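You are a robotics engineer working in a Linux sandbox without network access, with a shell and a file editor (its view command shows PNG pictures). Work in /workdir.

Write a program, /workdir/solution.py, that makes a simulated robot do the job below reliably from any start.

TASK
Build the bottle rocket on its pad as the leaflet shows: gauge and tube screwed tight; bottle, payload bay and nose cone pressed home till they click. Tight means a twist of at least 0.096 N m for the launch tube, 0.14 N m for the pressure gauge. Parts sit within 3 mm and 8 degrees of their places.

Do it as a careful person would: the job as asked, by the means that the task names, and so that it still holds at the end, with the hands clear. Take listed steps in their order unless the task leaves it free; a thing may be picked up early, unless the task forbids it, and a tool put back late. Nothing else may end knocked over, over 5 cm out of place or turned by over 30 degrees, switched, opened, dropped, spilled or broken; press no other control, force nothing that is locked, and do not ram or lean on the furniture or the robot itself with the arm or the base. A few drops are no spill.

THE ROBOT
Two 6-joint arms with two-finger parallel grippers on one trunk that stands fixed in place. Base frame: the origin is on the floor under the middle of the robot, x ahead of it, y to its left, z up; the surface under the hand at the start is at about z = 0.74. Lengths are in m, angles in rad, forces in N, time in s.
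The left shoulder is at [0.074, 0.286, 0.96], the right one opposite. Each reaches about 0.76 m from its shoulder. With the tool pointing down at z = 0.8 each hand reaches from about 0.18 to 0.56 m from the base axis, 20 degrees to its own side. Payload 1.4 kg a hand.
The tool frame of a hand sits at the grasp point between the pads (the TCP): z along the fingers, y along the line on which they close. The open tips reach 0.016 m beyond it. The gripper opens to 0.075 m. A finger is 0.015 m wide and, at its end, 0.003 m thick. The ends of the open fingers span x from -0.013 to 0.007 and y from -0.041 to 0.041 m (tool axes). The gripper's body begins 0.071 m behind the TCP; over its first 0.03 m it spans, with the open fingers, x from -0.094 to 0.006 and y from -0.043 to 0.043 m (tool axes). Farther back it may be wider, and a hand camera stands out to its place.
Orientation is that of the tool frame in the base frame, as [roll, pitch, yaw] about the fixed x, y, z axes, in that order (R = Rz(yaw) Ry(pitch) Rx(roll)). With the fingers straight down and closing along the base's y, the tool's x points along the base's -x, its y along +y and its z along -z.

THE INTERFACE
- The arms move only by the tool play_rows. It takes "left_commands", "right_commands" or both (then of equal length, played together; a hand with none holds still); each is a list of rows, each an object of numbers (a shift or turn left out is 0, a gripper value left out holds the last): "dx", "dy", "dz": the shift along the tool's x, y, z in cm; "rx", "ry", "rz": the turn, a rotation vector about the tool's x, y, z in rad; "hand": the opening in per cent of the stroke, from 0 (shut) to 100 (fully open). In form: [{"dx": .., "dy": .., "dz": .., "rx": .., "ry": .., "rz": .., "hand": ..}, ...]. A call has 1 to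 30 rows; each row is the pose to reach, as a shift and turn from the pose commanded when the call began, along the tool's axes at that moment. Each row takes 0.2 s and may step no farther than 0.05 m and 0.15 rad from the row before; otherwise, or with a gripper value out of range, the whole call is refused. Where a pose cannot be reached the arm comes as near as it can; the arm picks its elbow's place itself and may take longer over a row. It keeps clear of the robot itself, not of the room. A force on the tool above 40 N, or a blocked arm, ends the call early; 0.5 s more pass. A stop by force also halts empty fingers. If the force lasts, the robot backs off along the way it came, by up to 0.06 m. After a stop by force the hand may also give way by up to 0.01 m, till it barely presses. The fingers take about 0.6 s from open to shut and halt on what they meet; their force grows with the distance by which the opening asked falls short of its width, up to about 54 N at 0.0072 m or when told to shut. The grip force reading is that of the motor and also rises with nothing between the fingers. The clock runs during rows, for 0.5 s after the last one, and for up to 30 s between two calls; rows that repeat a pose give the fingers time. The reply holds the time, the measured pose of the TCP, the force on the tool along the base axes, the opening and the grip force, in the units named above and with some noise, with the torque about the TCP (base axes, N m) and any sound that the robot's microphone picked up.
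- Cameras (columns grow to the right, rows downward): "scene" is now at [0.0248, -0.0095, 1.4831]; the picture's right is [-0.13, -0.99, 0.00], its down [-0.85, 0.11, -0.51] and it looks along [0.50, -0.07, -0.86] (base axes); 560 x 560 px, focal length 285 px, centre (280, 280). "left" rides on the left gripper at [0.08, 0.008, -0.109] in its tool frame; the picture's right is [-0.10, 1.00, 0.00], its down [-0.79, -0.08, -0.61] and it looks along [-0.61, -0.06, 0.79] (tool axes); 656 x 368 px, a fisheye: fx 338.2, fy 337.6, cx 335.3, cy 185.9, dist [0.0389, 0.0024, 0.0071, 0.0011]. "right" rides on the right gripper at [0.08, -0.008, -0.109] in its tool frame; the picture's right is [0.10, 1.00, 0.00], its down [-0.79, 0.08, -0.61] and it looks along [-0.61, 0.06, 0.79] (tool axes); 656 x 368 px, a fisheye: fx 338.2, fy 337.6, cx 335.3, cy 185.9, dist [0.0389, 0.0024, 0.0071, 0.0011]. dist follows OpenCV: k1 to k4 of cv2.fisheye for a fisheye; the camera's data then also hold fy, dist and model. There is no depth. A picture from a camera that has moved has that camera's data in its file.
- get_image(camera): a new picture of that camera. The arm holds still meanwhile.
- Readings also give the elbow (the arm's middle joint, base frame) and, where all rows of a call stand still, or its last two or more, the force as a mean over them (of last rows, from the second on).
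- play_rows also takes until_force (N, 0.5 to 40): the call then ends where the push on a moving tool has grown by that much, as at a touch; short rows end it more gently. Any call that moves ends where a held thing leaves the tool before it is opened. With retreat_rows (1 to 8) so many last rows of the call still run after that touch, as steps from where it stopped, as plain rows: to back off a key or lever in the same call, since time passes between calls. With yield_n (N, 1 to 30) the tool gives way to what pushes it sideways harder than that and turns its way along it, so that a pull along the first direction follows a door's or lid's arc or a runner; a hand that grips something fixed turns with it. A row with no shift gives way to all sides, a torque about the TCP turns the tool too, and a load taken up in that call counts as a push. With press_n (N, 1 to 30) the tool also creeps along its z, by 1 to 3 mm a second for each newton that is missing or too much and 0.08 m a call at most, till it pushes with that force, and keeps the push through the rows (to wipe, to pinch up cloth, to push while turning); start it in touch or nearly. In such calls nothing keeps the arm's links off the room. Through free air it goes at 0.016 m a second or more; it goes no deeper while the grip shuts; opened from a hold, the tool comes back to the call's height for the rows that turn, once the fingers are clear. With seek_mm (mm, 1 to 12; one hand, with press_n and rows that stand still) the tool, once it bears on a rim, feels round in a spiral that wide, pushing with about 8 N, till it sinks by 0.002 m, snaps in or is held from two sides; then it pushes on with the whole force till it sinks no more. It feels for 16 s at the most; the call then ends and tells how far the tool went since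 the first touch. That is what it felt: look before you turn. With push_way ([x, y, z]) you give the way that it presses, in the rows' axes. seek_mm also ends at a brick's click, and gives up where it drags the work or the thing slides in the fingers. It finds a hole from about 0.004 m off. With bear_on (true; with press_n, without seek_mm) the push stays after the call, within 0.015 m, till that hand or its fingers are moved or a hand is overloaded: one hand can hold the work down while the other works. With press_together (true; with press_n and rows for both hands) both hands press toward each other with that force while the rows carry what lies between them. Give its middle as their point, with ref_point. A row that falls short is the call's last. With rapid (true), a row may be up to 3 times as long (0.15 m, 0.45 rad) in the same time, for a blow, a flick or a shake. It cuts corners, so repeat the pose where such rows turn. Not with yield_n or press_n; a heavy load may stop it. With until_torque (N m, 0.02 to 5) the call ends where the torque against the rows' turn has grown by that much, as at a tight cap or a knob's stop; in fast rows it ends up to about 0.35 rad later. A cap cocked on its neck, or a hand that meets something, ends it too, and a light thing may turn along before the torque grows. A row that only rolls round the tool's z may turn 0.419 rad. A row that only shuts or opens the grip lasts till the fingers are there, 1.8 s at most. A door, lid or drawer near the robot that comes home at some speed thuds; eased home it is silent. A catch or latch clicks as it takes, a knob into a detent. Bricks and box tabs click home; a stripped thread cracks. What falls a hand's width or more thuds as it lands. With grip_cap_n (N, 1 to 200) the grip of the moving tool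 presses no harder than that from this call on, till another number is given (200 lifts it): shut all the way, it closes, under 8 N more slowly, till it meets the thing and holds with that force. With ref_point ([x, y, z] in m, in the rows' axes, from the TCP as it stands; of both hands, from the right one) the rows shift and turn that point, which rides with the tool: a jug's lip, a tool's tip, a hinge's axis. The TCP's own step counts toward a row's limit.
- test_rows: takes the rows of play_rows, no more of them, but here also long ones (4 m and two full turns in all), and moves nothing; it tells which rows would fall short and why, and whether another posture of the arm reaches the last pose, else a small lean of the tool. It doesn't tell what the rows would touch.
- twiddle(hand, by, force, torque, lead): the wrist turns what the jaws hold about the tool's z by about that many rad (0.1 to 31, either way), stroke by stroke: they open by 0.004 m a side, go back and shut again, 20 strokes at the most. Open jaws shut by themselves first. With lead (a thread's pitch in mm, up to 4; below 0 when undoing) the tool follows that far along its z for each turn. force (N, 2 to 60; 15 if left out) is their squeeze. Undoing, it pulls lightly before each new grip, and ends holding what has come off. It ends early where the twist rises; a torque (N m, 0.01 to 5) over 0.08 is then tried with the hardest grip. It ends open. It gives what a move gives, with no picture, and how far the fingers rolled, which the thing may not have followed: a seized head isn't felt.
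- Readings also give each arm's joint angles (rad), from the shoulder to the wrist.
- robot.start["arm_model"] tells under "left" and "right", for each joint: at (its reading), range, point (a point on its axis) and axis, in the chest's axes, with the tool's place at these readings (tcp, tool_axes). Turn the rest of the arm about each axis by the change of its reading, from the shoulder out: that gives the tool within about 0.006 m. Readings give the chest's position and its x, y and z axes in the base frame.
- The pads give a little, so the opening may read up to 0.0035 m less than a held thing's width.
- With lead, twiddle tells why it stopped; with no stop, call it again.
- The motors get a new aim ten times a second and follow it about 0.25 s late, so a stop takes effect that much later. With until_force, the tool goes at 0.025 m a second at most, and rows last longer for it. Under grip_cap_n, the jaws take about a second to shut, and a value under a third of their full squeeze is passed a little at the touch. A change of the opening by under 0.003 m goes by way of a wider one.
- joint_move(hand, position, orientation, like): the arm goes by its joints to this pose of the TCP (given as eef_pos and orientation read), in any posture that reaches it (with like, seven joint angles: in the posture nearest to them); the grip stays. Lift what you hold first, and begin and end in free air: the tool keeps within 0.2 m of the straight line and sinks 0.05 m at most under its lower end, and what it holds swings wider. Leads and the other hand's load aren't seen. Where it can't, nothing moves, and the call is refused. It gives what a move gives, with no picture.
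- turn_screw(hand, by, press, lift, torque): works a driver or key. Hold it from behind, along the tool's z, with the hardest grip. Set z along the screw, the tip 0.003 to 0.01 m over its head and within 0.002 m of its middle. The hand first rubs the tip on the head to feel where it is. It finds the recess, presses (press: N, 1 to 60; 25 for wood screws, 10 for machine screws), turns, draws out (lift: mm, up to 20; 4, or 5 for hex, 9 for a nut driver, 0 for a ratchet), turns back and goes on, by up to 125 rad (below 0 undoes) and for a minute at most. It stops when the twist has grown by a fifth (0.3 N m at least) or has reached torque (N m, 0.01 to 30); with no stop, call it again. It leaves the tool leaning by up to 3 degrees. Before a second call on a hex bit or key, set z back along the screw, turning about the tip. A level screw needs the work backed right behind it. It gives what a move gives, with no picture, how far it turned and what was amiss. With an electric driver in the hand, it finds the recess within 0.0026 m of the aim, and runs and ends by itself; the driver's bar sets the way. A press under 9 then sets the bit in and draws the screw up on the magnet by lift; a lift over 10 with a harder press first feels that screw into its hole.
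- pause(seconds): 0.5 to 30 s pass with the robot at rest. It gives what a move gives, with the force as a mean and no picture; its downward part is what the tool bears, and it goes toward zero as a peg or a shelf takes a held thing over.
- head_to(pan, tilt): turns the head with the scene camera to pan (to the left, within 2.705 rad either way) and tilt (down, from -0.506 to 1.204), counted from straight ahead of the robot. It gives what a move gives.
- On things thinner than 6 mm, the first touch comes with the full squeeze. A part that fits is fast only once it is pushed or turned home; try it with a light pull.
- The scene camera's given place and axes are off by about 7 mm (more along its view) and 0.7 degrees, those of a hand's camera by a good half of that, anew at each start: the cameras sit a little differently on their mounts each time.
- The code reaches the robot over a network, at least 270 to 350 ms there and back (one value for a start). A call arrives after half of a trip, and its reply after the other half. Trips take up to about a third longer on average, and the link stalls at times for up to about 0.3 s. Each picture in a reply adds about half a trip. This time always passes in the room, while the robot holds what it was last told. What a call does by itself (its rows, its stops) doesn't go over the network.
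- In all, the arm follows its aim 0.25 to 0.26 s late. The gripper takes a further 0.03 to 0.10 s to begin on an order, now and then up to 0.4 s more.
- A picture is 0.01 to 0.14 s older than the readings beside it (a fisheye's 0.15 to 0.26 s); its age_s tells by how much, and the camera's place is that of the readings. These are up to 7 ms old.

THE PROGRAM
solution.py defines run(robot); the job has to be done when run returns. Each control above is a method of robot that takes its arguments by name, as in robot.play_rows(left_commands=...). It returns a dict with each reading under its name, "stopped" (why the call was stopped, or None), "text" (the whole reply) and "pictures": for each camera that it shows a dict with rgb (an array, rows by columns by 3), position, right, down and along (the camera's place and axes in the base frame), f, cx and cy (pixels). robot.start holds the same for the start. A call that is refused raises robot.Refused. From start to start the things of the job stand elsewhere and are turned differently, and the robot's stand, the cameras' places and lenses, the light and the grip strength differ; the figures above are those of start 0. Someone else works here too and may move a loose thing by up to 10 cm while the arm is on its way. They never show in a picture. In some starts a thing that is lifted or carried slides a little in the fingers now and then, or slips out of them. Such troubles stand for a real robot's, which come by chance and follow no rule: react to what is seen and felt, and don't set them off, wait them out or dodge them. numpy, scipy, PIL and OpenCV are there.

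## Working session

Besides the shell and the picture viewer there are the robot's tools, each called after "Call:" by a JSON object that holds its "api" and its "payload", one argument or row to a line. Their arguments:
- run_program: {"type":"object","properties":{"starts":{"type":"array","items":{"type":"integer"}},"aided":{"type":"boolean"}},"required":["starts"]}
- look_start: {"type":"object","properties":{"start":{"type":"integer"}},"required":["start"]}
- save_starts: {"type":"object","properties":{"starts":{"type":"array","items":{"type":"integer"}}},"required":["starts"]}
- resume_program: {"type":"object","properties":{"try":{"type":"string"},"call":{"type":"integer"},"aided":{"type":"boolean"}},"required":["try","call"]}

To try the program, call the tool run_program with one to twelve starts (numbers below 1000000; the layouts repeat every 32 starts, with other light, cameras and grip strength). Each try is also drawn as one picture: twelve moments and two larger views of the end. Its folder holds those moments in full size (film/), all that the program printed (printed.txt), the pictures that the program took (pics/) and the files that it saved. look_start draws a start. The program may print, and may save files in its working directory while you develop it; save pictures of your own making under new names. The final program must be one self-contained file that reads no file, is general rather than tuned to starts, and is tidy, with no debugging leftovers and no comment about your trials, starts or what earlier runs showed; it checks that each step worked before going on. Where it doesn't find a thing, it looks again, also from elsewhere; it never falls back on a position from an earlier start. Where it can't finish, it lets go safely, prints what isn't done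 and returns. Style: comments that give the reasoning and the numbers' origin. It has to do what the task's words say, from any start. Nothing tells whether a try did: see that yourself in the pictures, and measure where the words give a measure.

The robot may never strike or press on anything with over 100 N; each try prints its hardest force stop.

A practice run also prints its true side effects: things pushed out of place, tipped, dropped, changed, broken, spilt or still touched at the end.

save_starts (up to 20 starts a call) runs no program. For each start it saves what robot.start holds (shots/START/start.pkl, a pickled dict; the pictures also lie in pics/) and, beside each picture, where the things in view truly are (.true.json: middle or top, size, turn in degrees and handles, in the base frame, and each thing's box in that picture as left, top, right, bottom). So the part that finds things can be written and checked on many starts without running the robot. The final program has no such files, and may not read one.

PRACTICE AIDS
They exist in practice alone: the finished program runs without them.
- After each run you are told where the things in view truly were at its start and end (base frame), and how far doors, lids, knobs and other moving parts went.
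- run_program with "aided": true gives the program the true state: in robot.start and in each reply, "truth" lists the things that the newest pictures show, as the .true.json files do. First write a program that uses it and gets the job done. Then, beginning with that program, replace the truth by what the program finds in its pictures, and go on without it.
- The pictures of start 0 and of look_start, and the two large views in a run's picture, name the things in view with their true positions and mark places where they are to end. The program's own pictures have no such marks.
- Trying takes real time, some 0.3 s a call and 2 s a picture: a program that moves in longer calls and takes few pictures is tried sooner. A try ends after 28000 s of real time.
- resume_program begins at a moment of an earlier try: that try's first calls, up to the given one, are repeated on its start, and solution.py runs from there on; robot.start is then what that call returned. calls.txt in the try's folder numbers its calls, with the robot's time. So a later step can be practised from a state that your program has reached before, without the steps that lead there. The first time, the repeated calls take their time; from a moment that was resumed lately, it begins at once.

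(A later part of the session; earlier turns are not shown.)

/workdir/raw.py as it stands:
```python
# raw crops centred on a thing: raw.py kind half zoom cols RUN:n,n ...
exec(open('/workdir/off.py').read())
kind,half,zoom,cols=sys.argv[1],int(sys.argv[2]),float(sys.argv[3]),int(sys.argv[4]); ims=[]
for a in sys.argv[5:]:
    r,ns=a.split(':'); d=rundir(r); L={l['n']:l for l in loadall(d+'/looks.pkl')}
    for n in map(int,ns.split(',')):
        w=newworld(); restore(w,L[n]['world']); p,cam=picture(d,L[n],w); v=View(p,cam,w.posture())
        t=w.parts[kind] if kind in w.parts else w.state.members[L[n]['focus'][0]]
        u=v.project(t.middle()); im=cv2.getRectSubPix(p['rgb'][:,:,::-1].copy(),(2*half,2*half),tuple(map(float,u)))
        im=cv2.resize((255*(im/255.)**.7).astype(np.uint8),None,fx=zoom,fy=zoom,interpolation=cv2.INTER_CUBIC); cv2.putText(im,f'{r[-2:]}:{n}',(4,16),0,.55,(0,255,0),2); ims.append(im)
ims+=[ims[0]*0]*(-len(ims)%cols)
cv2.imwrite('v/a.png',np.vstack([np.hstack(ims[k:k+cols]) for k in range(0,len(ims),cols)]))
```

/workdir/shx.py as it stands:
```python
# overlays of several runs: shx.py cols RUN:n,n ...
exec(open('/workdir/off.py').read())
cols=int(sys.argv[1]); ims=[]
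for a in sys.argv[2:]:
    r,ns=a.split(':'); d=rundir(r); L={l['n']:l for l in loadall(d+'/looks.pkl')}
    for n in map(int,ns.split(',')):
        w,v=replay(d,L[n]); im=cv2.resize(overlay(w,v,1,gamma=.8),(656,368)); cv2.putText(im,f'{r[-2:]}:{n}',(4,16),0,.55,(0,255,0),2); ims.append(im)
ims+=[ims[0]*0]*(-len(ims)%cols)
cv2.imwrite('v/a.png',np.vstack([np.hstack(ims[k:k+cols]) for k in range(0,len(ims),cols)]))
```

Call:
{"api": "run_program", "payload": {
  "starts": [160,161,162,163,165,167,169,171,174,177,180,187],
  "aided": true
}}

```text
start 160: the program ran to its end; ended at 360 s after 211 calls; force stops 0; side effects: none; picture: runs/058_start160/film.png
truly, at the start (base frame, m): launch pad middle [0.429, -0.077, 0.761], turned -82.0 degrees; neck seal middle [0.291, -0.08, 0.744], turned -3.0 degrees; release collar middle [0.281, 0.035, 0.763], turned -34.0 degrees; fin can middle [0.348, 0.272, 0.771], turned 133.0 degrees; rocket fin middle [0.381, -0.322, 0.778], turned -68.0 degrees; rocket fin middle [0.42, -0.307, 0.778], turned -68.0 degrees; rocket fin middle [0.459, -0.291, 0.778], turned -68.0 degrees; rocket fin middle [0.498, -0.276, 0.778], turned -68.0 degrees; ballast weight middle [0.294, -0.253, 0.749], turned -143.0 degrees; rolled parachute middle [0.301, -0.423, 0.757], turned 114.0 degrees; launch tube middle [0.534, 0.166, 0.793], turned -56.0 degrees; rocket bottle middle [0.66, -0.091, 0.809], turned -107.0 degrees; payload bay middle [0.585, -0.182, 0.756], turned 7.0 degrees; nose cone middle [0.641, -0.321, 0.786], turned 91.0 degrees; pressure gauge middle [0.64, 0.147, 0.754], turned 8.0 degrees; fin holder middle [0.439, -0.297, 0.747], turned -68.0 degrees
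truly, at the end (base frame, m): launch pad middle [0.429, -0.077, 0.761], turned -82.0 degrees; neck seal middle [0.424, -0.04, 0.786], turned -14.0 degrees; release collar middle [0.316, 0.11, 0.763], turned -40.0 degrees; fin can middle [0.348, 0.272, 0.771], turned 133.0 degrees; rocket fin middle [0.381, -0.322, 0.778], turned -68.0 degrees; rocket fin middle [0.42, -0.307, 0.778], turned -68.0 degrees; rocket fin middle [0.459, -0.291, 0.778], turned -68.0 degrees; rocket fin middle [0.498, -0.276, 0.778], turned -68.0 degrees; ballast weight middle [0.294, -0.253, 0.749], turned -143.0 degrees; rolled parachute middle [0.301, -0.423, 0.757], turned 114.0 degrees; launch tube middle [0.424, -0.04, 0.814], turned -42.0 degrees; rocket bottle middle [0.66, -0.091, 0.809], turned -107.0 degrees; payload bay middle [0.585, -0.182, 0.756], turned 7.0 degrees; nose cone middle [0.641, -0.321, 0.786], turned 91.0 degrees; pressure gauge middle [0.64, 0.147, 0.754], turned 8.0 degrees; bottle holder middle [0.506, 0.208, 0.751], turned -56.0 degrees
29 tube+; 60 screw tube; 120 seal; 0 inject B+; 173 !the seal does not sit in its place; 173 seal+; END Enough() | cpu 32 real 9 min

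start 161: the program ran to its end; ended at 306 s after 163 calls; force stops 0; side effects: none; picture: runs/058_start161/film.png
truly, at the start (base frame, m): launch pad middle [0.356, 0.011, 0.761], turned -7.0 degrees; neck seal middle [0.319, 0.14, 0.744], turned 143.0 degrees; release collar middle [0.312, 0.265, 0.763], turned -86.0 degrees; fin can middle [0.343, 0.421, 0.771], turned 103.0 degrees; rocket fin middle [0.256, -0.155, 0.778], turned -94.0 degrees; rocket fin middle [0.298, -0.158, 0.778], turned -94.0 degrees; rocket fin middle [0.34, -0.161, 0.778], turned -94.0 degrees; rocket fin middle [0.381, -0.164, 0.778], turned -94.0 degrees; ballast weight middle [0.204, -0.282, 0.749], turned -134.0 degrees; rolled parachute middle [0.184, -0.022, 0.757], turned -29.0 degrees; launch tube middle [0.497, 0.259, 0.793], turned -68.0 degrees; rocket bottle middle [0.599, 0.371, 0.809], turned 133.0 degrees; payload bay middle [0.461, -0.141, 0.756], turned 87.0 degrees; nose cone middle [0.343, -0.319, 0.786], turned -61.0 degrees; pressure gauge middle [0.452, 0.139, 0.754], turned -143.0 degrees; fin holder middle [0.319, -0.157, 0.747], turned -94.0 degrees
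truly, at the end (base frame, m): launch pad middle [0.356, 0.011, 0.761], turned -7.0 degrees; neck seal middle [0.319, 0.015, 0.786], turned 129.0 degrees; release collar middle [0.312, 0.265, 0.763], turned -86.0 degrees; fin can middle [0.343, 0.421, 0.771], turned 103.0 degrees; rocket fin middle [0.256, -0.155, 0.778], turned -94.0 degrees; rocket fin middle [0.298, -0.158, 0.778], turned -94.0 degrees; rocket fin middle [0.34, -0.161, 0.778], turned -94.0 degrees; rocket fin middle [0.381, -0.164, 0.778], turned -94.0 degrees; ballast weight middle [0.204, -0.282, 0.749], turned -134.0 degrees; rolled parachute middle [0.184, -0.022, 0.757], turned -29.0 degrees; launch tube middle [0.319, 0.016, 0.814], turned -67.0 degrees; rocket bottle middle [0.599, 0.371, 0.809], turned 133.0 degrees; payload bay middle [0.461, -0.141, 0.756], turned 87.0 degrees; nose cone middle [0.343, -0.319, 0.786], turned -61.0 degrees; pressure gauge middle [0.452, 0.139, 0.754], turned -143.0 degrees; fin holder middle [0.319, -0.157, 0.747], turned -94.0 degrees
29 tube+; 60 screw tube; 119 seal; 0 inject A+; END Enough() | cpu 34 real 8 min

start 162: the program ran to its end; ended at 332 s after 183 calls; force stops 0; side effects: none; picture: runs/058_start162/film.png
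truly, at the start (base frame, m): launch pad middle [0.405, 0.109, 0.761], turned -86.0 degrees; neck seal middle [0.453, 0.283, 0.744], turned -124.0 degrees; release collar middle [0.585, 0.324, 0.763], turned 147.0 degrees; fin can middle [0.264, 0.22, 0.771], turned -78.0 degrees; rocket fin middle [0.282, -0.104, 0.778], turned -88.0 degrees; rocket fin middle [0.324, -0.103, 0.778], turned -88.0 degrees; rocket fin middle [0.366, -0.101, 0.778], turned -88.0 degrees; rocket fin middle [0.408, -0.099, 0.778], turned -88.0 degrees; ballast weight middle [0.493, -0.09, 0.749], turned 115.0 degrees; rolled parachute middle [0.512, -0.23, 0.757], turned -77.0 degrees; launch tube middle [0.418, 0.371, 0.793], turned -95.0 degrees; rocket bottle middle [0.325, 0.468, 0.809], turned -31.0 degrees; payload bay middle [0.269, 0.057, 0.756], turned -164.0 degrees; nose cone middle [0.579, 0.016, 0.786], turned -24.0 degrees; pressure gauge middle [0.546, 0.116, 0.754], turned 59.0 degrees; fin holder middle [0.345, -0.099, 0.747], turned -88.0 degrees
truly, at the end (base frame, m): launch pad middle [0.405, 0.109, 0.761], turned -86.0 degrees; neck seal middle [0.402, 0.147, 0.786], turned -146.0 degrees; release collar middle [0.585, 0.324, 0.763], turned 147.0 degrees; fin can middle [0.264, 0.22, 0.771], turned -78.0 degrees; rocket fin middle [0.282, -0.104, 0.778], turned -88.0 degrees; rocket fin middle [0.324, -0.103, 0.778], turned -88.0 degrees; rocket fin middle [0.366, -0.101, 0.778], turned -88.0 degrees; rocket fin middle [0.408, -0.099, 0.778], turned -88.0 degrees; ballast weight middle [0.493, -0.09, 0.749], turned 115.0 degrees; rolled parachute middle [0.512, -0.23, 0.757], turned -77.0 degrees; launch tube middle [0.402, 0.147, 0.814], turned -96.0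 degrees; rocket bottle middle [0.325, 0.468, 0.809], turned -31.0 degrees; payload bay middle [0.269, 0.057, 0.756], turned -164.0 degrees; nose cone middle [0.579, 0.016, 0.786], turned -24.0 degrees; pressure gauge middle [0.546, 0.116, 0.754], turned 59.0 degrees; bottle holder middle [0.422, 0.421, 0.751], turned -96.0 degrees
29 tube+; 57 screw tube; 111 seal; 0 inject A+; 159 !the seal does not sit in its place; 159 seal; 159 sweep; END Enough() | cpu 29 real 8 min

start 163: the program ran to its end; ended at 464 s after 264 calls; force stops 0; side effects: none; picture: runs/058_start163/film.png
truly, at the start (base frame, m): launch pad middle [0.477, -0.017, 0.761], turned 159.0 degrees; neck seal middle [0.275, 0.134, 0.744], turned -58.0 degrees; release collar middle [0.26, 0.017, 0.763], turned -67.0 degrees; fin can middle [0.27, 0.224, 0.771], turned 106.0 degrees; rocket fin middle [0.346, -0.251, 0.778], turned -60.0 degrees; rocket fin middle [0.382, -0.23, 0.778], turned -60.0 degrees; rocket fin middle [0.418, -0.209, 0.778], turned -60.0 degrees; rocket fin middle [0.455, -0.188, 0.778], turned -60.0 degrees; ballast weight middle [0.569, -0.274, 0.749], turned 126.0 degrees; rolled parachute middle [0.501, -0.332, 0.757], turned 92.0 degrees; launch tube middle [0.38, 0.163, 0.793], turned -105.0 degrees; rocket bottle middle [0.451, 0.21, 0.809], turned -32.0 degrees; payload bay middle [0.554, -0.181, 0.756], turned -105.0 degrees; nose cone middle [0.259, -0.247, 0.786], turned -101.0 degrees; pressure gauge middle [0.527, 0.37, 0.754], turned 7.0 degrees; fin holder middle [0.399, -0.218, 0.747], turned -60.0 degrees
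truly, at the end (base frame, m): launch pad middle [0.477, -0.017, 0.761], turned 159.0 degrees; neck seal middle [0.512, -0.03, 0.786], turned 76.0 degrees; release collar middle [0.26, 0.017, 0.763], turned -67.0 degrees; fin can middle [0.27, 0.224, 0.771], turned 106.0 degrees; rocket fin middle [0.346, -0.251, 0.778], turned -60.0 degrees; rocket fin middle [0.382, -0.23, 0.778], turned -60.0 degrees; rocket fin middle [0.418, -0.209, 0.778], turned -60.0 degrees; rocket fin middle [0.455, -0.188, 0.778], turned -60.0 degrees; ballast weight middle [0.569, -0.274, 0.749], turned 126.0 degrees; rolled parachute middle [0.501, -0.332, 0.757], turned 92.0 degrees; launch tube middle [0.512, -0.03, 0.814], turned -90.0 degrees; rocket bottle middle [0.451, 0.21, 0.809], turned -32.0 degrees; payload bay middle [0.554, -0.181, 0.756], turned -105.0 degrees; nose cone middle [0.259, -0.247, 0.786], turned -101.0 degrees; pressure gauge middle [0.527, 0.37, 0.754], turned 7.0 degrees; fin holder middle [0.399, -0.218, 0.747], turned -60.0 degrees
29 tube+; 61 screw tube; 148 seal; 167 !the seal is no longer between the fingers; 167 seek seal; 0 inject B+; 225 !the seal does not sit in its place; 225 seal+; END Enough() | cpu 48 real 11 min

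start 165: the program ran to its end; ended at 478 s after 265 calls; force stops 0; side effects: none; picture: runs/058_start165/film.png
truly, at the start (base frame, m): launch pad middle [0.493, 0.07, 0.761], turned -9.0 degrees; neck seal middle [0.393, 0.256, 0.744], turned 21.0 degrees; release collar middle [0.717, 0.167, 0.763], turned 113.0 degrees; fin can middle [0.417, 0.355, 0.771], turned 90.0 degrees; rocket fin middle [0.381, -0.148, 0.778], turned -114.0 degrees; rocket fin middle [0.42, -0.165, 0.778], turned -114.0 degrees; rocket fin middle [0.458, -0.182, 0.778], turned -114.0 degrees; rocket fin middle [0.497, -0.199, 0.778], turned -114.0 degrees; ballast weight middle [0.359, -0.311, 0.749], turned -116.0 degrees; rolled parachute middle [0.693, 0.06, 0.757], turned -80.0 degrees; launch tube middle [0.58, 0.305, 0.793], turned -94.0 degrees; rocket bottle middle [0.572, 0.212, 0.809], turned -70.0 degrees; payload bay middle [0.598, -0.36, 0.756], turned 7.0 degrees; nose cone middle [0.641, -0.26, 0.786], turned -102.0 degrees; pressure gauge middle [0.492, 0.496, 0.754], turned -99.0 degrees; bottle holder middle [0.584, 0.354, 0.751], turned -94.0 degrees
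truly, at the end (base frame, m): launch pad middle [0.493, 0.071, 0.761], turned -9.0 degrees; neck seal middle [0.457, 0.077, 0.786], turned -111.0 degrees; release collar middle [0.717, 0.167, 0.763], turned 113.0 degrees; fin can middle [0.417, 0.355, 0.771], turned 90.0 degrees; rocket fin middle [0.381, -0.148, 0.778], turned -114.0 degrees; rocket fin middle [0.42, -0.165, 0.778], turned -114.0 degrees; rocket fin middle [0.458, -0.182, 0.778], turned -114.0 degrees; rocket fin middle [0.497, -0.199, 0.778], turned -114.0 degrees; ballast weight middle [0.359, -0.311, 0.749], turned -116.0 degrees; rolled parachute middle [0.693, 0.06, 0.757], turned -80.0 degrees; launch tube middle [0.456, 0.077, 0.814], turned -79.0 degrees; rocket bottle middle [0.572, 0.212, 0.809], turned -70.0 degrees; payload bay middle [0.598, -0.36, 0.756], turned 7.0 degrees; nose cone middle [0.641, -0.26, 0.786], turned -102.0 degrees; pressure gauge middle [0.492, 0.496, 0.754], turned -99.0 degrees; fin holder middle [0.44, -0.171, 0.747], turned -114.0 degrees
29 tube+; 62 screw tube; 117 seal; 133 !the seal is no longer between the fingers; 133 seek seal; 0 inject B; 169 !the seal is no longer between the fingers; 169 seal; 169 seek seal+; 227 !the seal does not sit in its place; 227 seal+; END Enough() | cpu 56 real 12 min

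start 167: the program ran to its end; ended at 371 s after 210 calls; force stops 0; side effects: none; picture: runs/058_start167/film.png
truly, at the start (base frame, m): launch pad middle [0.45, 0.038, 0.761], turned -90.0 degrees; neck seal middle [0.693, 0.126, 0.744], turned -123.0 degrees; release collar middle [0.449, 0.249, 0.763], turned 94.0 degrees; fin can middle [0.318, 0.314, 0.771], turned -30.0 degrees; rocket fin middle [0.35, -0.186, 0.778], turned -73.0 degrees; rocket fin middle [0.39, -0.174, 0.778], turned -73.0 degrees; rocket fin middle [0.43, -0.161, 0.778], turned -73.0 degrees; rocket fin middle [0.47, -0.149, 0.778], turned -73.0 degrees; ballast weight middle [0.317, -0.054, 0.749], turned 156.0 degrees; rolled parachute middle [0.585, 0.068, 0.757], turned 61.0 degrees; launch tube middle [0.595, 0.202, 0.793], turned -89.0 degrees; rocket bottle middle [0.556, 0.476, 0.809], turned 88.0 degrees; payload bay middle [0.488, -0.286, 0.756], turned 72.0 degrees; nose cone middle [0.331, -0.349, 0.786], turned -164.0 degrees; pressure gauge middle [0.324, 0.181, 0.754], turned 63.0 degrees; fin holder middle [0.409, -0.165, 0.747], turned -73.0 degrees
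truly, at the end (base frame, m): launch pad middle [0.45, 0.038, 0.761], turned -90.0 degrees; neck seal middle [0.45, 0.075, 0.786], turned -82.0 degrees; release collar middle [0.449, 0.249, 0.763], turned 94.0 degrees; fin can middle [0.318, 0.314, 0.771], turned -30.0 degrees; rocket fin middle [0.35, -0.186, 0.778], turned -73.0 degrees; rocket fin middle [0.39, -0.174, 0.778], turned -73.0 degrees; rocket fin middle [0.43, -0.161, 0.778], turned -73.0 degrees; rocket fin middle [0.47, -0.149, 0.778], turned -73.0 degrees; ballast weight middle [0.317, -0.054, 0.749], turned 156.0 degrees; rolled parachute middle [0.585, 0.068, 0.757], turned 61.0 degrees; launch tube middle [0.45, 0.075, 0.814], turned -69.0 degrees; rocket bottle middle [0.556, 0.476, 0.809], turned 88.0 degrees; payload bay middle [0.488, -0.286, 0.756], turned 72.0 degrees; nose cone middle [0.331, -0.349, 0.786], turned -164.0 degrees; pressure gauge middle [0.324, 0.181, 0.754], turned 63.0 degrees; fin holder middle [0.409, -0.165, 0.747], turned -73.0 degrees
29 tube+; 61 screw tube; 114 seal; 0 inject A+; 152 !the left arm was stopped: stopped in row 1 (left hand): the held th; 158 seal+; END Enough() | cpu 53 real 10 min

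start 169: the program ran to its end; ended at 955 s after 488 calls; force stops 0; side effects: none; picture: runs/058_start169/film.png
truly, at the start (base frame, m): launch pad middle [0.563, 0.011, 0.761], turned 11.0 degrees; neck seal middle [0.383, 0.072, 0.744], turned -26.0 degrees; release collar middle [0.518, 0.206, 0.763], turned 52.0 degrees; fin can middle [0.41, 0.257, 0.771], turned -174.0 degrees; rocket fin middle [0.379, -0.229, 0.778], turned -101.0 degrees; rocket fin middle [0.42, -0.238, 0.778], turned -101.0 degrees; rocket fin middle [0.461, -0.246, 0.778], turned -101.0 degrees; rocket fin middle [0.503, -0.254, 0.778], turned -101.0 degrees; ballast weight middle [0.572, -0.404, 0.749], turned -3.0 degrees; rolled parachute middle [0.573, -0.272, 0.757], turned -68.0 degrees; launch tube middle [0.656, 0.234, 0.793], turned -112.0 degrees; rocket bottle middle [0.509, 0.347, 0.809], turned -3.0 degrees; payload bay middle [0.485, -0.386, 0.756], turned 160.0 degrees; nose cone middle [0.581, -0.19, 0.786], turned 89.0 degrees; pressure gauge middle [0.42, 0.15, 0.754], turned -94.0 degrees; fin holder middle [0.441, -0.239, 0.747], turned -101.0 degrees
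truly, at the end (base frame, m): launch pad middle [0.563, 0.01, 0.761], turned 11.0 degrees; release collar middle [0.518, 0.206, 0.763], turned 52.0 degrees; fin can middle [0.41, 0.257, 0.771], turned -174.0 degrees; rocket fin middle [0.379, -0.229, 0.778], turned -101.0 degrees; rocket fin middle [0.42, -0.238, 0.778], turned -101.0 degrees; rocket fin middle [0.461, -0.246, 0.778], turned -101.0 degrees; rocket fin middle [0.503, -0.254, 0.778], turned -101.0 degrees; ballast weight middle [0.572, -0.404, 0.749], turned -3.0 degrees; rolled parachute middle [0.573, -0.272, 0.757], turned -68.0 degrees; launch tube middle [0.526, 0.003, 0.814], turned -99.0 degrees; rocket bottle middle [0.509, 0.347, 0.809], turned -3.0 degrees; payload bay middle [0.485, -0.386, 0.756], turned 160.0 degrees; nose cone middle [0.581, -0.19, 0.786], turned 89.0 degrees; pressure gauge middle [0.42, 0.15, 0.754], turned -94.0 degrees; bottle holder middle [0.673, 0.281, 0.751], turned -113.0 degrees
29 tube+; 63 screw tube; 164 seal; 0 inject A+; 196 !the right arm was stopped: stopped in row 1 (right hand): the held ; 202 seal; 220 !the right arm was stopped: stopped in row 4 (right hand): the held ; 232 seek seal+; 276 !the right arm was stopped: stopped in row 1 (right hand): the held ; 278 seal+; 305 !the right arm was stopped: stopped in row 2 (right hand): the held ; 311 seal; 318 seek seal; 355 !the seal has moved; 355 seal; 371 !the seal is no longer between the fingers; 377 seek seal; 414 !the seal has moved; 414 seal; 432 !the seal is no longer between the fingers; 438 seek seal; 473 !the seal is not to be seen; 473 seal; 479 seek seal; END Enough() | cpu 117 real 22 min

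start 171: the program ran to its end; ended at 322 s after 162 calls; force stops 0; side effects: none; picture: runs/058_start171/film.png
truly, at the start (base frame, m): launch pad middle [0.473, 0.004, 0.761], turned -34.0 degrees; neck seal middle [0.399, 0.216, 0.744], turned -139.0 degrees; release collar middle [0.57, 0.407, 0.763], turned -49.0 degrees; fin can middle [0.412, 0.414, 0.771], turned 104.0 degrees; rocket fin middle [0.488, -0.195, 0.778], turned -114.0 degrees; rocket fin middle [0.526, -0.212, 0.778], turned -114.0 degrees; rocket fin middle [0.564, -0.229, 0.778], turned -114.0 degrees; rocket fin middle [0.603, -0.246, 0.778], turned -114.0 degrees; ballast weight middle [0.707, -0.101, 0.749], turned 168.0 degrees; rolled parachute middle [0.39, -0.297, 0.757], turned -173.0 degrees; launch tube middle [0.648, 0.184, 0.793], turned -90.0 degrees; rocket bottle middle [0.509, 0.197, 0.809], turned -156.0 degrees; payload bay middle [0.698, -0.005, 0.756], turned 104.0 degrees; nose cone middle [0.698, -0.401, 0.786], turned 25.0 degrees; pressure gauge middle [0.556, 0.321, 0.754], turned -107.0 degrees
truly, at the end (base frame, m): launch pad middle [0.473, 0.004, 0.761], turned -34.0 degrees; neck seal middle [0.442, 0.024, 0.786], turned -144.0 degrees; release collar middle [0.57, 0.407, 0.763], turned -49.0 degrees; fin can middle [0.412, 0.414, 0.771], turned 104.0 degrees; rocket fin middle [0.488, -0.195, 0.778], turned -114.0 degrees; rocket fin middle [0.526, -0.212, 0.778], turned -114.0 degrees; rocket fin middle [0.564, -0.229, 0.778], turned -114.0 degrees; rocket fin middle [0.603, -0.246, 0.778], turned -114.0 degrees; ballast weight middle [0.707, -0.101, 0.749], turned 168.0 degrees; rolled parachute middle [0.39, -0.297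, 0.757], turned -173.0 degrees; launch tube middle [0.442, 0.025, 0.814], turned -34.0 degrees; rocket bottle middle [0.509, 0.197, 0.809], turned -156.0 degrees; payload bay middle [0.698, -0.005, 0.756], turned 104.0 degrees; nose cone middle [0.698, -0.401, 0.786], turned 25.0 degrees; pressure gauge middle [0.556, 0.321, 0.754], turned -107.0 degrees; fin holder middle [0.546, -0.218, 0.747], turned -114.0 degrees
29 tube+; 60 screw tube; 121 seal; 0 inject A+; END Enough() | cpu 52 real 9 min

start 174: the program ran to its end; ended at 977 s after 419 calls; force stops 0; side effects: br tube is still touched; picture: runs/058_start174/film.png
truly, at the start (base frame, m): launch pad middle [0.516, -0.093, 0.761], turned -84.0 degrees; neck seal middle [0.679, -0.14, 0.744], turned -179.0 degrees; release collar middle [0.372, -0.143, 0.763], turned 160.0 degrees; fin can middle [0.389, 0.215, 0.771], turned -66.0 degrees; rocket fin middle [0.462, -0.323, 0.778], turned -96.0 degrees; rocket fin middle [0.504, -0.327, 0.778], turned -96.0 degrees; rocket fin middle [0.546, -0.332, 0.778], turned -96.0 degrees; rocket fin middle [0.587, -0.336, 0.778], turned -96.0 degrees; ballast weight middle [0.405, -0.514, 0.749], turned 160.0 degrees; rolled parachute middle [0.355, -0.291, 0.757], turned -68.0 degrees; launch tube middle [0.741, 0.075, 0.793], turned -100.0 degrees; rocket bottle middle [0.55, 0.16, 0.809], turned -160.0 degrees; payload bay middle [0.683, -0.342, 0.756], turned 1.0 degrees; nose cone middle [0.537, -0.466, 0.786], turned -37.0 degrees; pressure gauge middle [0.38, 0.055, 0.754], turned -174.0 degrees; fin holder middle [0.525, -0.327, 0.747], turned -96.0 degrees
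truly, at the end (base frame, m): launch pad middle [0.516, -0.093, 0.761], turned -84.0 degrees; neck seal middle [0.679, -0.14, 0.744], turned -179.0 degrees; release collar middle [0.372, -0.143, 0.763], turned 160.0 degrees; fin can middle [0.389, 0.215, 0.771], turned -66.0 degrees; rocket fin middle [0.462, -0.323, 0.778], turned -96.0 degrees; rocket fin middle [0.504, -0.327, 0.778], turned -96.0 degrees; rocket fin middle [0.546, -0.332, 0.778], turned -96.0 degrees; rocket fin middle [0.587, -0.336, 0.778], turned -96.0 degrees; ballast weight middle [0.405, -0.514, 0.749], turned 160.0 degrees; rolled parachute middle [0.355, -0.291, 0.757], turned -68.0 degrees; launch tube middle [0.513, -0.056, 0.814], turned 38.0 degrees; rocket bottle middle [0.55, 0.16, 0.809], turned -160.0 degrees; payload bay middle [0.683, -0.342, 0.756], turned 1.0 degrees; nose cone middle [0.537, -0.466, 0.786], turned -37.0 degrees; pressure gauge middle [0.38, 0.055, 0.754], turned -174.0 degrees; fin holder middle [0.525, -0.327, 0.747], turned -96.0 degrees
29 tube; 45 !the tube does not sit in the hand as it did; 53 aside tube+; 67 tube; 70 !the tube has moved; 70 tube+; 118 screw tube; 230 !the tube does not get tight; 230 tube; 230 screw tube; 328 !the tube does not get tight; 328 tube; 328 screw tube; END Enough() | cpu 49 real 22 min

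start 177: the program ran to its end; ended at 1004 s after 424 calls; force stops 0; side effects: none; picture: runs/058_start177/film.png
truly, at the start (base frame, m): launch pad middle [0.455, -0.037, 0.761], turned 174.0 degrees; neck seal middle [0.717, -0.012, 0.744], turned -165.0 degrees; release collar middle [0.381, 0.212, 0.763], turned -141.0 degrees; fin can middle [0.453, 0.361, 0.771], turned 79.0 degrees; rocket fin middle [0.454, -0.248, 0.778], turned -80.0 degrees; rocket fin middle [0.495, -0.241, 0.778], turned -80.0 degrees; rocket fin middle [0.537, -0.234, 0.778], turned -80.0 degrees; rocket fin middle [0.578, -0.227, 0.778], turned -80.0 degrees; ballast weight middle [0.581, -0.44, 0.749], turned -59.0 degrees; rolled parachute middle [0.58, -0.348, 0.757], turned -106.0 degrees; launch tube middle [0.648, 0.246, 0.793], turned -109.0 degrees; rocket bottle middle [0.731, 0.089, 0.809], turned 93.0 degrees; payload bay middle [0.671, -0.092, 0.756], turned 94.0 degrees; nose cone middle [0.409, -0.418, 0.786], turned -54.0 degrees; pressure gauge middle [0.504, 0.174, 0.754], turned -33.0 degrees; fin holder middle [0.515, -0.235, 0.747], turned -80.0 degrees
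truly, at the end (base frame, m): launch pad middle [0.456, -0.037, 0.761], turned 174.0 degrees; neck seal middle [0.717, -0.012, 0.744], turned -165.0 degrees; release collar middle [0.381, 0.212, 0.763], turned -141.0 degrees; fin can middle [0.453, 0.361, 0.771], turned 79.0 degrees; rocket fin middle [0.454, -0.248, 0.778], turned -80.0 degrees; rocket fin middle [0.495, -0.241, 0.778], turned -80.0 degrees; rocket fin middle [0.537, -0.234, 0.778], turned -80.0 degrees; rocket fin middle [0.578, -0.227, 0.778], turned -80.0 degrees; ballast weight middle [0.581, -0.44, 0.749], turned -59.0 degrees; rolled parachute middle [0.58, -0.348, 0.757], turned -106.0 degrees; launch tube middle [0.493, -0.041, 0.813], turned -23.0 degrees; rocket bottle middle [0.731, 0.089, 0.809], turned 93.0 degrees; payload bay middle [0.671, -0.092, 0.756], turned 94.0 degrees; nose cone middle [0.409, -0.418, 0.786], turned -54.0 degrees; pressure gauge middle [0.504, 0.174, 0.754], turned -33.0 degrees; fin holder middle [0.515, -0.235, 0.747], turned -80.0 degrees
29 tube+; 61 screw tube; 70 !the tube is not where it was; 70 tube; 70 seek tube++; 127 screw tube; 239 !the tube does not get tight; 239 tube; 239 screw tube; 337 !the tube does not get tight; 337 tube; 337 screw tube; END Enough() | cpu 49 real 22 min

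start 180: the program ran to its end; ended at 458 s after 272 calls; force stops 0; side effects: none; picture: runs/058_start180/film.png
truly, at the start (base frame, m): launch pad middle [0.505, -0.065, 0.761], turned -93.0 degrees; neck seal middle [0.664, 0.3, 0.744], turned -107.0 degrees; release collar middle [0.373, 0.084, 0.763], turned 5.0 degrees; fin can middle [0.409, 0.263, 0.771], turned -1.0 degrees; rocket fin middle [0.411, -0.259, 0.778], turned -88.0 degrees; rocket fin middle [0.453, -0.258, 0.778], turned -88.0 degrees; rocket fin middle [0.495, -0.257, 0.778], turned -88.0 degrees; rocket fin middle [0.537, -0.256, 0.778], turned -88.0 degrees; ballast weight middle [0.495, -0.351, 0.749], turned -16.0 degrees; rolled parachute middle [0.414, -0.449, 0.757], turned 32.0 degrees; launch tube middle [0.53, 0.206, 0.793], turned -87.0 degrees; rocket bottle middle [0.676, 0.034, 0.809], turned -92.0 degrees; payload bay middle [0.653, -0.046, 0.756], turned 166.0 degrees; nose cone middle [0.638, -0.423, 0.786], turned -149.0 degrees; pressure gauge middle [0.349, -0.018, 0.754], turned 2.0 degrees; bottle holder middle [0.528, 0.256, 0.751], turned -87.0 degrees
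truly, at the end (base frame, m): launch pad middle [0.505, -0.064, 0.761], turned -93.0 degrees; neck seal middle [0.507, -0.026, 0.786], turned -101.0 degrees; release collar middle [0.373, 0.084, 0.763], turned 5.0 degrees; fin can middle [0.409, 0.263, 0.771], turned -1.0 degrees; rocket fin middle [0.411, -0.259, 0.778], turned -88.0 degrees; rocket fin middle [0.453, -0.258, 0.778], turned -88.0 degrees; rocket fin middle [0.495, -0.257, 0.778], turned -88.0 degrees; rocket fin middle [0.537, -0.256, 0.778], turned -88.0 degrees; ballast weight middle [0.495, -0.351, 0.749], turned -16.0 degrees; rolled parachute middle [0.414, -0.449, 0.757], turned 32.0 degrees; launch tube middle [0.507, -0.027, 0.814], turned -93.0 degrees; rocket bottle middle [0.676, 0.034, 0.809], turned -92.0 degrees; payload bay middle [0.653, -0.046, 0.756], turned 166.0 degrees; nose cone middle [0.638, -0.423, 0.786], turned -149.0 degrees; pressure gauge middle [0.349, -0.018, 0.754], turned 2.0 degrees; fin holder middle [0.474, -0.255, 0.747], turned -88.0 degrees
29 tube++; 79 screw tube; 141 seal; 0 inject B+; 193 !the seal does not sit in its place; 193 seal; 199 !no way to bring the seal to its place; 211 seek seal; 241 !the right arm was stopped: stopped in row 4 (right hand): the held ; 244 seal+; END Enough() | cpu 55 real 11 min

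start 187: the program ran to its end; ended at 439 s after 224 calls; force stops 0; side effects: none; picture: runs/058_start187/film.png
truly, at the start (base frame, m): launch pad middle [0.406, -0.078, 0.761], turned -1.0 degrees; neck seal middle [0.594, -0.024, 0.744], turned -53.0 degrees; release collar middle [0.745, 0.137, 0.763], turned 179.0 degrees; fin can middle [0.333, 0.271, 0.771], turned -65.0 degrees; rocket fin middle [0.392, -0.234, 0.778], turned -105.0 degrees; rocket fin middle [0.433, -0.245, 0.778], turned -105.0 degrees; rocket fin middle [0.474, -0.255, 0.778], turned -105.0 degrees; rocket fin middle [0.514, -0.266, 0.778], turned -105.0 degrees; ballast weight middle [0.42, -0.379, 0.749], turned 5.0 degrees; rolled parachute middle [0.307, -0.292, 0.757], turned -115.0 degrees; launch tube middle [0.451, 0.054, 0.793], turned -112.0 degrees; rocket bottle middle [0.652, 0.054, 0.809], turned -130.0 degrees; payload bay middle [0.598, -0.244, 0.756], turned -30.0 degrees; nose cone middle [0.63, -0.134, 0.786], turned -14.0 degrees; pressure gauge middle [0.47, 0.335, 0.754], turned 66.0 degrees; fin holder middle [0.454, -0.248, 0.747], turned -105.0 degrees
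truly, at the end (base frame, m): launch pad middle [0.406, -0.079, 0.761], turned -1.0 degrees; neck seal middle [0.368, -0.078, 0.786], turned -161.0 degrees; release collar middle [0.745, 0.137, 0.763], turned 179.0 degrees; fin can middle [0.333, 0.271, 0.771], turned -65.0 degrees; rocket fin middle [0.392, -0.234, 0.778], turned -105.0 degrees; rocket fin middle [0.433, -0.245, 0.778], turned -105.0 degrees; rocket fin middle [0.474, -0.255, 0.778], turned -105.0 degrees; rocket fin middle [0.514, -0.266, 0.778], turned -105.0 degrees; ballast weight middle [0.42, -0.379, 0.749], turned 5.0 degrees; rolled parachute middle [0.307, -0.292, 0.757], turned -115.0 degrees; launch tube middle [0.368, -0.078, 0.814], turned -81.0 degrees; rocket bottle middle [0.652, 0.054, 0.809], turned -130.0 degrees; payload bay middle [0.598, -0.244, 0.756], turned -30.0 degrees; nose cone middle [0.63, -0.134, 0.786], turned -14.0 degrees; pressure gauge middle [0.47, 0.335, 0.754], turned 66.0 degrees; bottle holder middle [0.469, 0.101, 0.751], turned -113.0 degrees
29 tube+; 58 screw tube; 118 seal; 0 inject B; 138 !the seal is no longer between the fingers; 138 seal; 138 seek seal; 168 !the seal is no longer between the fingers; 168 seal; 168 seek seal+; END Enough() | cpu 53 real 10 min
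```

```bash
cd /workdir; awk -F'[][]' '$2>=29 && $2<=160' runs/058_start174/log.txt | grep -vE "helper" | cut -c1-140 | head -90
```

```text
[29] === tube
[29] leg 9.2 left tilt 75 goal
[32] look l | tube 0.40 e[ 12.9 -11.    0.8] t0/0
[38] look l | tube 0.02 e[ 13.4 -11.2   0.8] t0/0
[41] gap 17.9
[43] look l | tube 0.00 e[ 12.5 -10.8   1.9] t1/1
[43] leg 3.6 left tilt 75 goal
[45] look l | socket nan | tube 0.05 e[  4.9 -24.6  26.7] t2/25
[45] TROUBLE the tube does not sit in the hand as it did
[48] look l | tube -0.04 e[-12.8  -4.2  -1.5] t3/27
[48] === tube
[48] leg 3.6 left tilt 76 goal
[50] look l | socket nan | tube -0.01 e[-13.2  -5.7  -2.5] t1/29
[50] TROUBLE the tube does not sit in the hand as it did
[53] look l | tube -0.03 e[-12.7  -5.2  -1. ] t3/28
[53] === aside tube
[53] leg 5.4 left tilt 77 goal
[55] look l | tube 0.20 e[ -6.6 -12.8  -2.5] t0/30
[57] aligned tube aside [0. 0. 0.]
[58]   to 11.5 h 12.5 off [0.5 0.6] [-0.1  0.2 -0.1] F [ 0.4 -0.4  0.7] 
[59]   to 7.5 h 7.6 off [-0.5  0.4] [-0.1 -0.1 -0.1] F [-1.   1.1  1.2] 
[60]   to 3.5 h 2.6 off [-1.6  1.1] [ 0.   0.1 -0.3] F [-0.4  0.4  0.4] 
[61]   to -0.1 h -0.9 off [-1.5  1.7] [-0.   0.1 -0.1] F [-0.9  0.4  1.2] 
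[62]   press h -4.1 off [-2.1  1.5  0.1  0.2  0.4 -0.2] F [-0.4  0.1 -0.1] 
[63]   press h -4.2 off [-1.5  0.8  0.   0.1  0.1 -0.2] F [-2.6  0.9  3.9] 
[67] look l | tube -0.03 e[13.6 -5.5 37.5] t0/90
[67] === tube
[67] leg 3.9 right tilt 40 goal
[70] look r | tube 1.39 e[12.2 -5.4  0.3] t91/90
[70] TROUBLE the tube has moved
[70] === tube
[70] leg 10.1 left tilt 120 air
[73] look l | tube 1.19 e[14.2 -5.1 -1.2] t89/90
[78] look l | tube 1.17 e[14.2 -5.1 -1.2] t90/90
[81] gap 18.2
[83] look l | tube 0.97 e[13.7 -5.1 -0.1] t90/89
[83] leg 7.4 left tilt 120 air
[85] look l | tube 0.47 e[ 7.6 -7.2  1.6] t63/117
[87] look r | tube 1.07 e[ 7.4 -6.6  1.6] t63/117
[92] look r | tube 1.04 e[ 7.3 -6.6  1.6] t63/117
[94] gap 18.2
[98] look r | tube 1.33 e[ 7.8 -6.7  1.3] t63/117
[98] leg 3.6 right tilt 20 goal
[100] look r | socket 0.75 | tube 1.02 e[ 9.2 -7.8  0.4] t0/180
[103] aligned tube aside [0. 0. 0.]
[104] look r | socket 0.71 | tube 1.04 e[ 8.5 -7.9  0.9] t1/180
[105] look l | socket 0.88 | tube 0.70 e[ 8.5 -7.8  0.8] t0/180
[106]   to 24.5 h 23.9 off [-0.8  1.1] [-0.2 -0.   0.1] F [9.  3.6 0.4] 
[107]   to 21.5 h 20.8 off [ 0.6 -0.4] [-0.2 -0.1 -0.1] F [ 2.8  2.3 -0.1] 
[108] look r | socket 0.57 | tube 1.02 e[ 8.7 -9.1  1.4] t0/180
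[109] look l | socket 0.91 | tube 0.67 e[ 8.7 -9.   1.2] t0/180
[110]   to 18.5 h 18.8 off [ 0.1 -0.4] [-0.3 -0.  -0. ] F [0.6 0.8 0.3] 
[111]   to 15.5 h 15.0 off [-0.3  0.5] [ 0.1 -0.  -0.1] F [2.8 2.2 0.4] 
[112]   to 12.5 h 13.9 off [-0.2 -0.1] [ 0.  -0.1 -0.1] F [1.  1.4 0.3] 
[113]   to 9.5 h 12.8 off [ 0.1 -0.9] [ 0.  -0.2 -0.1] F [2.1 1.4 0.6] 
[114]   to 6.5 h 9.2 off [-0.5 -0.8] [ 0.  -0.2 -0.1] F [2.5 1.4 0.5] 
[115]   to 2.3 h 7.7 off [ 0.  -0.3] [ 0.1 -0.3 -0.1] F [-0.6 -0.6 -0.3] 
[116]   press h 4.0 off [-1.3 -1.1 -0.   0.  -0.1 -0.1] F [-3.8 -1.1  0.3] 
[117]   press h 2.3 off [-0.9 -1.  -0.   0.1 -0.1 -0.1] F [1.4 1.3 0.7] 
[118]   press h 1.3 off [-0.9 -1.3 -0.   0.  -0.1 -0.2] F [-0.3 -0.1  0.2] 
[118] === screw tube
[120] stroke -2.09 of -2.09 M [ 4. -5.  2.] F [-3.3 -2.9  0.7] lag 4
[124] look r | tube 1.20 e[ 8.8 -8.5  1. ] t0/180
[124] mark
[126] look r | tube 0.91 e[ 8.8 -8.3  1.2] t0/180
[131] look r | tube 0.81 e[ 8.8 -8.2  1.3] t0/180
[135] gap 18.2
[136] stroke -2.62 of -2.62 M [2. 2. 1.] F [ 3.3  1.9 -0.2] lag 1
[136] total 0.42
[139] look r | tube 0.77 e[ 8.5 -8.5  1.4] t0/180
[139] height 0.8
[145] gap 18.4
[146] stroke -2.62 of -2.62 M [ 5. -1.  2.] F [-1.9 -2.6  0. ] lag 4
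[146] total 0.83
[149] look r | tube 0.83 e[ 8.3 -8.6  1.1] t0/180
[149] height 0.5
[152] gap 18.2
[153] stroke -2.61 of -2.62 M [5. 2. 1.] F [-3.  -2.3  0.5] lag 5
[153] total 1.25
[156] look r | tube 0.82 e[ 8.6 -7.4  0.9] t0/180
[156] height 0.2
```

```bash
cd /workdir && awk -F'[][]' '$2>=40 && $2<=165' runs/058_start177/log.txt | grep -vE "helper" | cut -c1-140 | head -100
```

```text
[40] look l | tube 0.91 e[  6.4   7.2 -14.3] t1/1
[40] leg 3.3 left tilt 40 goal
[42] look l | socket nan | tube 0.72 e[  5.7   5.3 -14.9] t2/1
[45] aligned tube aside [0. 0. 0.]
[46] look l | socket nan | tube 0.79 e[  5.9   5.1 -15. ] t1/1
[47] look r | socket 0.70 | tube 0.40 e[  6.    5.1 -15. ] t0/1
[48]   to 24.5 h 26.5 off [ 0.6 -0.9] [-0.2 -0.2  0. ] F [-1.5  0.7 -1.9] 
[49]   to 21.5 h 24.4 off [ 0.1 -1.3] [-0.2 -0.2 -0. ] F [ 5.  -4.6 -0.5] 
[50] look l | socket nan | tube 0.76 e[  6.4   5.3 -15.3] t0/1
[51] look r | socket 0.80 | tube 0.47 e[  6.6   5.4 -15.1] t0/1
[52]   to 18.5 h 24.1 off [ 1.  -0.4] [-0.3 -0.4 -0.1] F [-0.1  0.4  0.2] 
[53]   to 15.5 h 22.7 off [ 1.6 -1.3] [-0.4 -0.6 -0.1] F [ 3.1 -2.8  0.8] 
[54]   to 12.5 h 17.7 off [-0.1  0. ] [-0.2 -0.3 -0. ] F [ 1.  -0.7  0.5] 
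[55]   to 9.5 h 16.4 off [ 0.4 -0. ] [-0.3 -0.4 -0. ] F [-0.3 -0.6 -0.1] 
[56]   to 6.5 h 13.2 off [1. 0.] [-0.3 -0.6 -0.1] F [-0.5 -0.1  0.9] 
[57]   to 3.5 h 8.1 off [-0.1  0.9] [0.2 0.  0. ] F [-1.2  0.3  0.1] 
[58]   to 0.4 h 7.2 off [ 0.6 -0.2] [ 0.  -0.1 -0.1] F [-0.6  0.   1. ] 
[59]   to -1.8 h 5.8 off [ 1.  -0.2] [-0.  -0.2  0. ] F [0.1 0.  0.7] 
[60]   press h 0.4 off [-4.4  0.9 -0.   0.8  1.3 -0.3] F [-5.7  6.6 -0.6] 
[61]   press h 0.5 off [-3.   0.2 -0.   0.4  1.  -0.2] F [ 0.3  0.7 -0.2] 
[61] === screw tube
[63] stroke -1.74 of -1.75 M [ 4. -2.  5.] F [ 1.1 -1.   0.2] lag -3
[67] look l | tube -0.03 e[24.6 52.1 36.4] t0/109
[67] mark
[70] look r | tube -0.19 e[24.6 51.9 36.4] t0/109
[70] TROUBLE the tube is not where it was
[70] === tube
[70] === seek tube
[77]   find tube [(-0.41, [0.5, -0.04]), (-0.49, [0.5, -0.04]), (0.52, [0.45, -0.14]), (0.28, [0.3, 0.06]), (0.19, [0.3, -0.3]), (0.27, [0.3
[77] leg 9.0 left tilt 75 goal
[80] look l | tube 0.80 e[ 9.5  3.6 -6.8] t81/109
[89] look l | tube 0.80 e[ 9.8  2.2 -8.2] t84/109
[92] gap 18.5
[94] look l | tube 0.82 e[ 8.3  3.3 -7.6] t81/110
[94] leg 4.4 left tilt 72 goal
[96] look l | socket nan | tube 0.14 e[11.4 -2.5 -0.3] t1/168
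[99] aligned tube aside [0. 0. 0.]
[100] look l | socket 0.65 | tube 0.20 e[10.8 -2.7 -0.4] t0/170
[101]   reconsider tube 116 13 [17. 11.  8. 35. -3. -0. -5. -2. -7.  0.  8.]
[101] look r | socket 0.80 | tube 0.79 e[6.8 3.4 0.9] t9/170
[102]   to 24.5 h 20.0 off [-1.4  0.4] [-0.2  0.4 -0.1] F [-0.7  0.6 -2. ] 
[103]   to 21.5 h 20.6 off [-0.1  0.1] [-0.   0.1 -0. ] F [-4.6  2.8  1.2] 
[104] look l | socket 0.68 | tube 0.63 e[7.6 3.7 0.2] t1/179
[105] look r | socket 0.86 | tube 0.74 e[7.3 4.2 0.2] t0/179
[106]   to 18.5 h 20.6 off [ 1.1 -0.3] [ 0.  -0.3 -0.2] F [-1.8  1.5 -0.5] 
[107]   to 15.5 h 17.3 off [1.  0.2] [ 0.1 -0.1 -0.2] F [0.1 0.  0.5] 
[108]   to 12.5 h 15.2 off [ 1.9 -0.6] [-0.2 -0.4 -0.1] F [0.9 0.5 1. ] 
[109]   to 9.5 h 13.7 off [ 1.2 -1.2] [-0.2 -0.4 -0.1] F [-4.7  3.6  3.2] 
[110]   to 6.5 h 13.8 off [ 1.6 -0.8] [-0.3 -0.5 -0. ] F [-1.7  2.   3.4] 
[111]   to 3.5 h 13.5 off [ 1.3 -1.2] [-0.4 -0.5 -0.1] F [-2.5  3.   5.5] 
[113] aligned tube aside [-0.8  0.8  0. ]
[114] look l | socket 0.86 | tube 0.66 e[7.5 3.9 0.3] t1/178
[115] look r | socket 0.78 | tube 1.11 e[7.4 4.2 0.3] t1/178
[116]   to 24.5 h 26.7 off [0.7 0.4] [-0.2 -0.4 -0. ] F [-3.2  2.4 -0.1] 
[117]   to 21.5 h 23.8 off [-0.5  0.3] [-0.  -0.1 -0. ] F [ 0.1 -0.5 -1.3] 
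[118] look l | socket 0.66 | tube 0.61 e[6.8 4.5 1. ] t0/179
[119] look r | socket 0.76 | tube 1.07 e[6.7 4.6 1. ] t0/179
[120]   to 18.5 h 19.6 off [-1.5 -0. ] [-0.   0.1 -0. ] F [-5.4  2.7  1.3] 
[121]   to 15.5 h 17.3 off [ 0.  -0.4] [ 0.  -0.  -0.1] F [-4.5  2.8  1.8] 
[122]   to 12.5 h 14.6 off [-0.1 -0.1] [0.1 0.2 0. ] F [-1.   0.   0.3] 
[123]   to 9.5 h 13.5 off [ 0.8 -0.7] [-0.1 -0.1  0. ] F [-0.2  0.2  1.7] 
[124]   to 6.5 h 9.4 off [ 0.8 -0.3] [-0.  0. -0.] F [0.  0.4 0.5] 
[125]   to 2.1 h 5.5 off [1.8 0.9] [0.1 0.1 0.1] F [-3.5  1.8  1.9] 
[126]   press h 3.6 off [ 1.4  1.2  0.   0.1 -0.2  0.4] F [-1.7  1.5  1.2] 
[127]   press h 3.3 off [ 0.6 -0.1 -0.   0.1 -0.2  0.1] F [ 0.1 -0.2  0.9] 
[127] === screw tube
[129] stroke -0.87 of -0.87 M [ 9. -1.  6.] F [ 0.  -0.5  0.1] lag 14
[133] look l | tube 0.66 e[6.5 4.1 0.8] t0/180
[133] mark
[136] look r | tube 0.92 e[6.5 4.6 0.9] t0/180
[141] look r | tube 0.81 e[6.5 4.8 0.9] t0/180
[143] gap 18.3
[144] stroke -2.26 of -2.27 M [3. 9. 4.] F [5.4 4.8 2.8] lag 7
[144] total 0.36
[147] look r | tube 0.82 e[6.1 4.9 1.5] t0/180
[147] height 0.8
[150] gap 18.3
[151] stroke -2.26 of -2.27 M [7. 6. 1.] F [4.5 1.7 0.1] lag 5
[151] total 0.72
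[154] look r | tube 0.80 e[6.5 4.8 1.5] t0/180
[154] height 0.9
[157] gap 18.3
[158] stroke -2.26 of -2.27 M [7. 0. 3.] F [-3.7 -3.9  0.6] lag 3
[158] total 1.08
[161] look r | tube 0.76 e[6.4 4.8 1.5] t0/180
[161] height 0.8
[163] gap 18.3
[164] stroke -2.26 of -2.27 M [8. 3. 0.] F [-3.9 -2.9 -0.2] lag 7
[164] total 1.44
```

```bash
cd /workdir && export OMP_NUM_THREADS=1 OPENBLAS_NUM_THREADS=1 && awk -F'[][]' '$2>=29 && $2<=42' runs/058_start177/log.txt | cut -c1-140; python3 raw.py tube 100 2 4 058_start174:70,73,78,87,98,100,105 058_start177:40,47,80,89,101; cp v/a.png v/b.png;  python3 shx.py 2 058_start174:38,43,45,48 058_start177:32,40
```

```text
[29] === tube
[29] leg 3.6 left tilt 40 goal
[32] look l | tube 0.92 e[6.6 6.9 0.9] t0/0
[36] look l | tube 0.86 e[6.5 6.9 1. ] t0/0
[38] gap 18.3
[40] look l | tube 0.91 e[  6.4   7.2 -14.3] t1/1
[40] leg 3.3 left tilt 40 goal
[42] look l | socket nan | tube 0.72 e[  5.7   5.3 -14.9] t2/1
```

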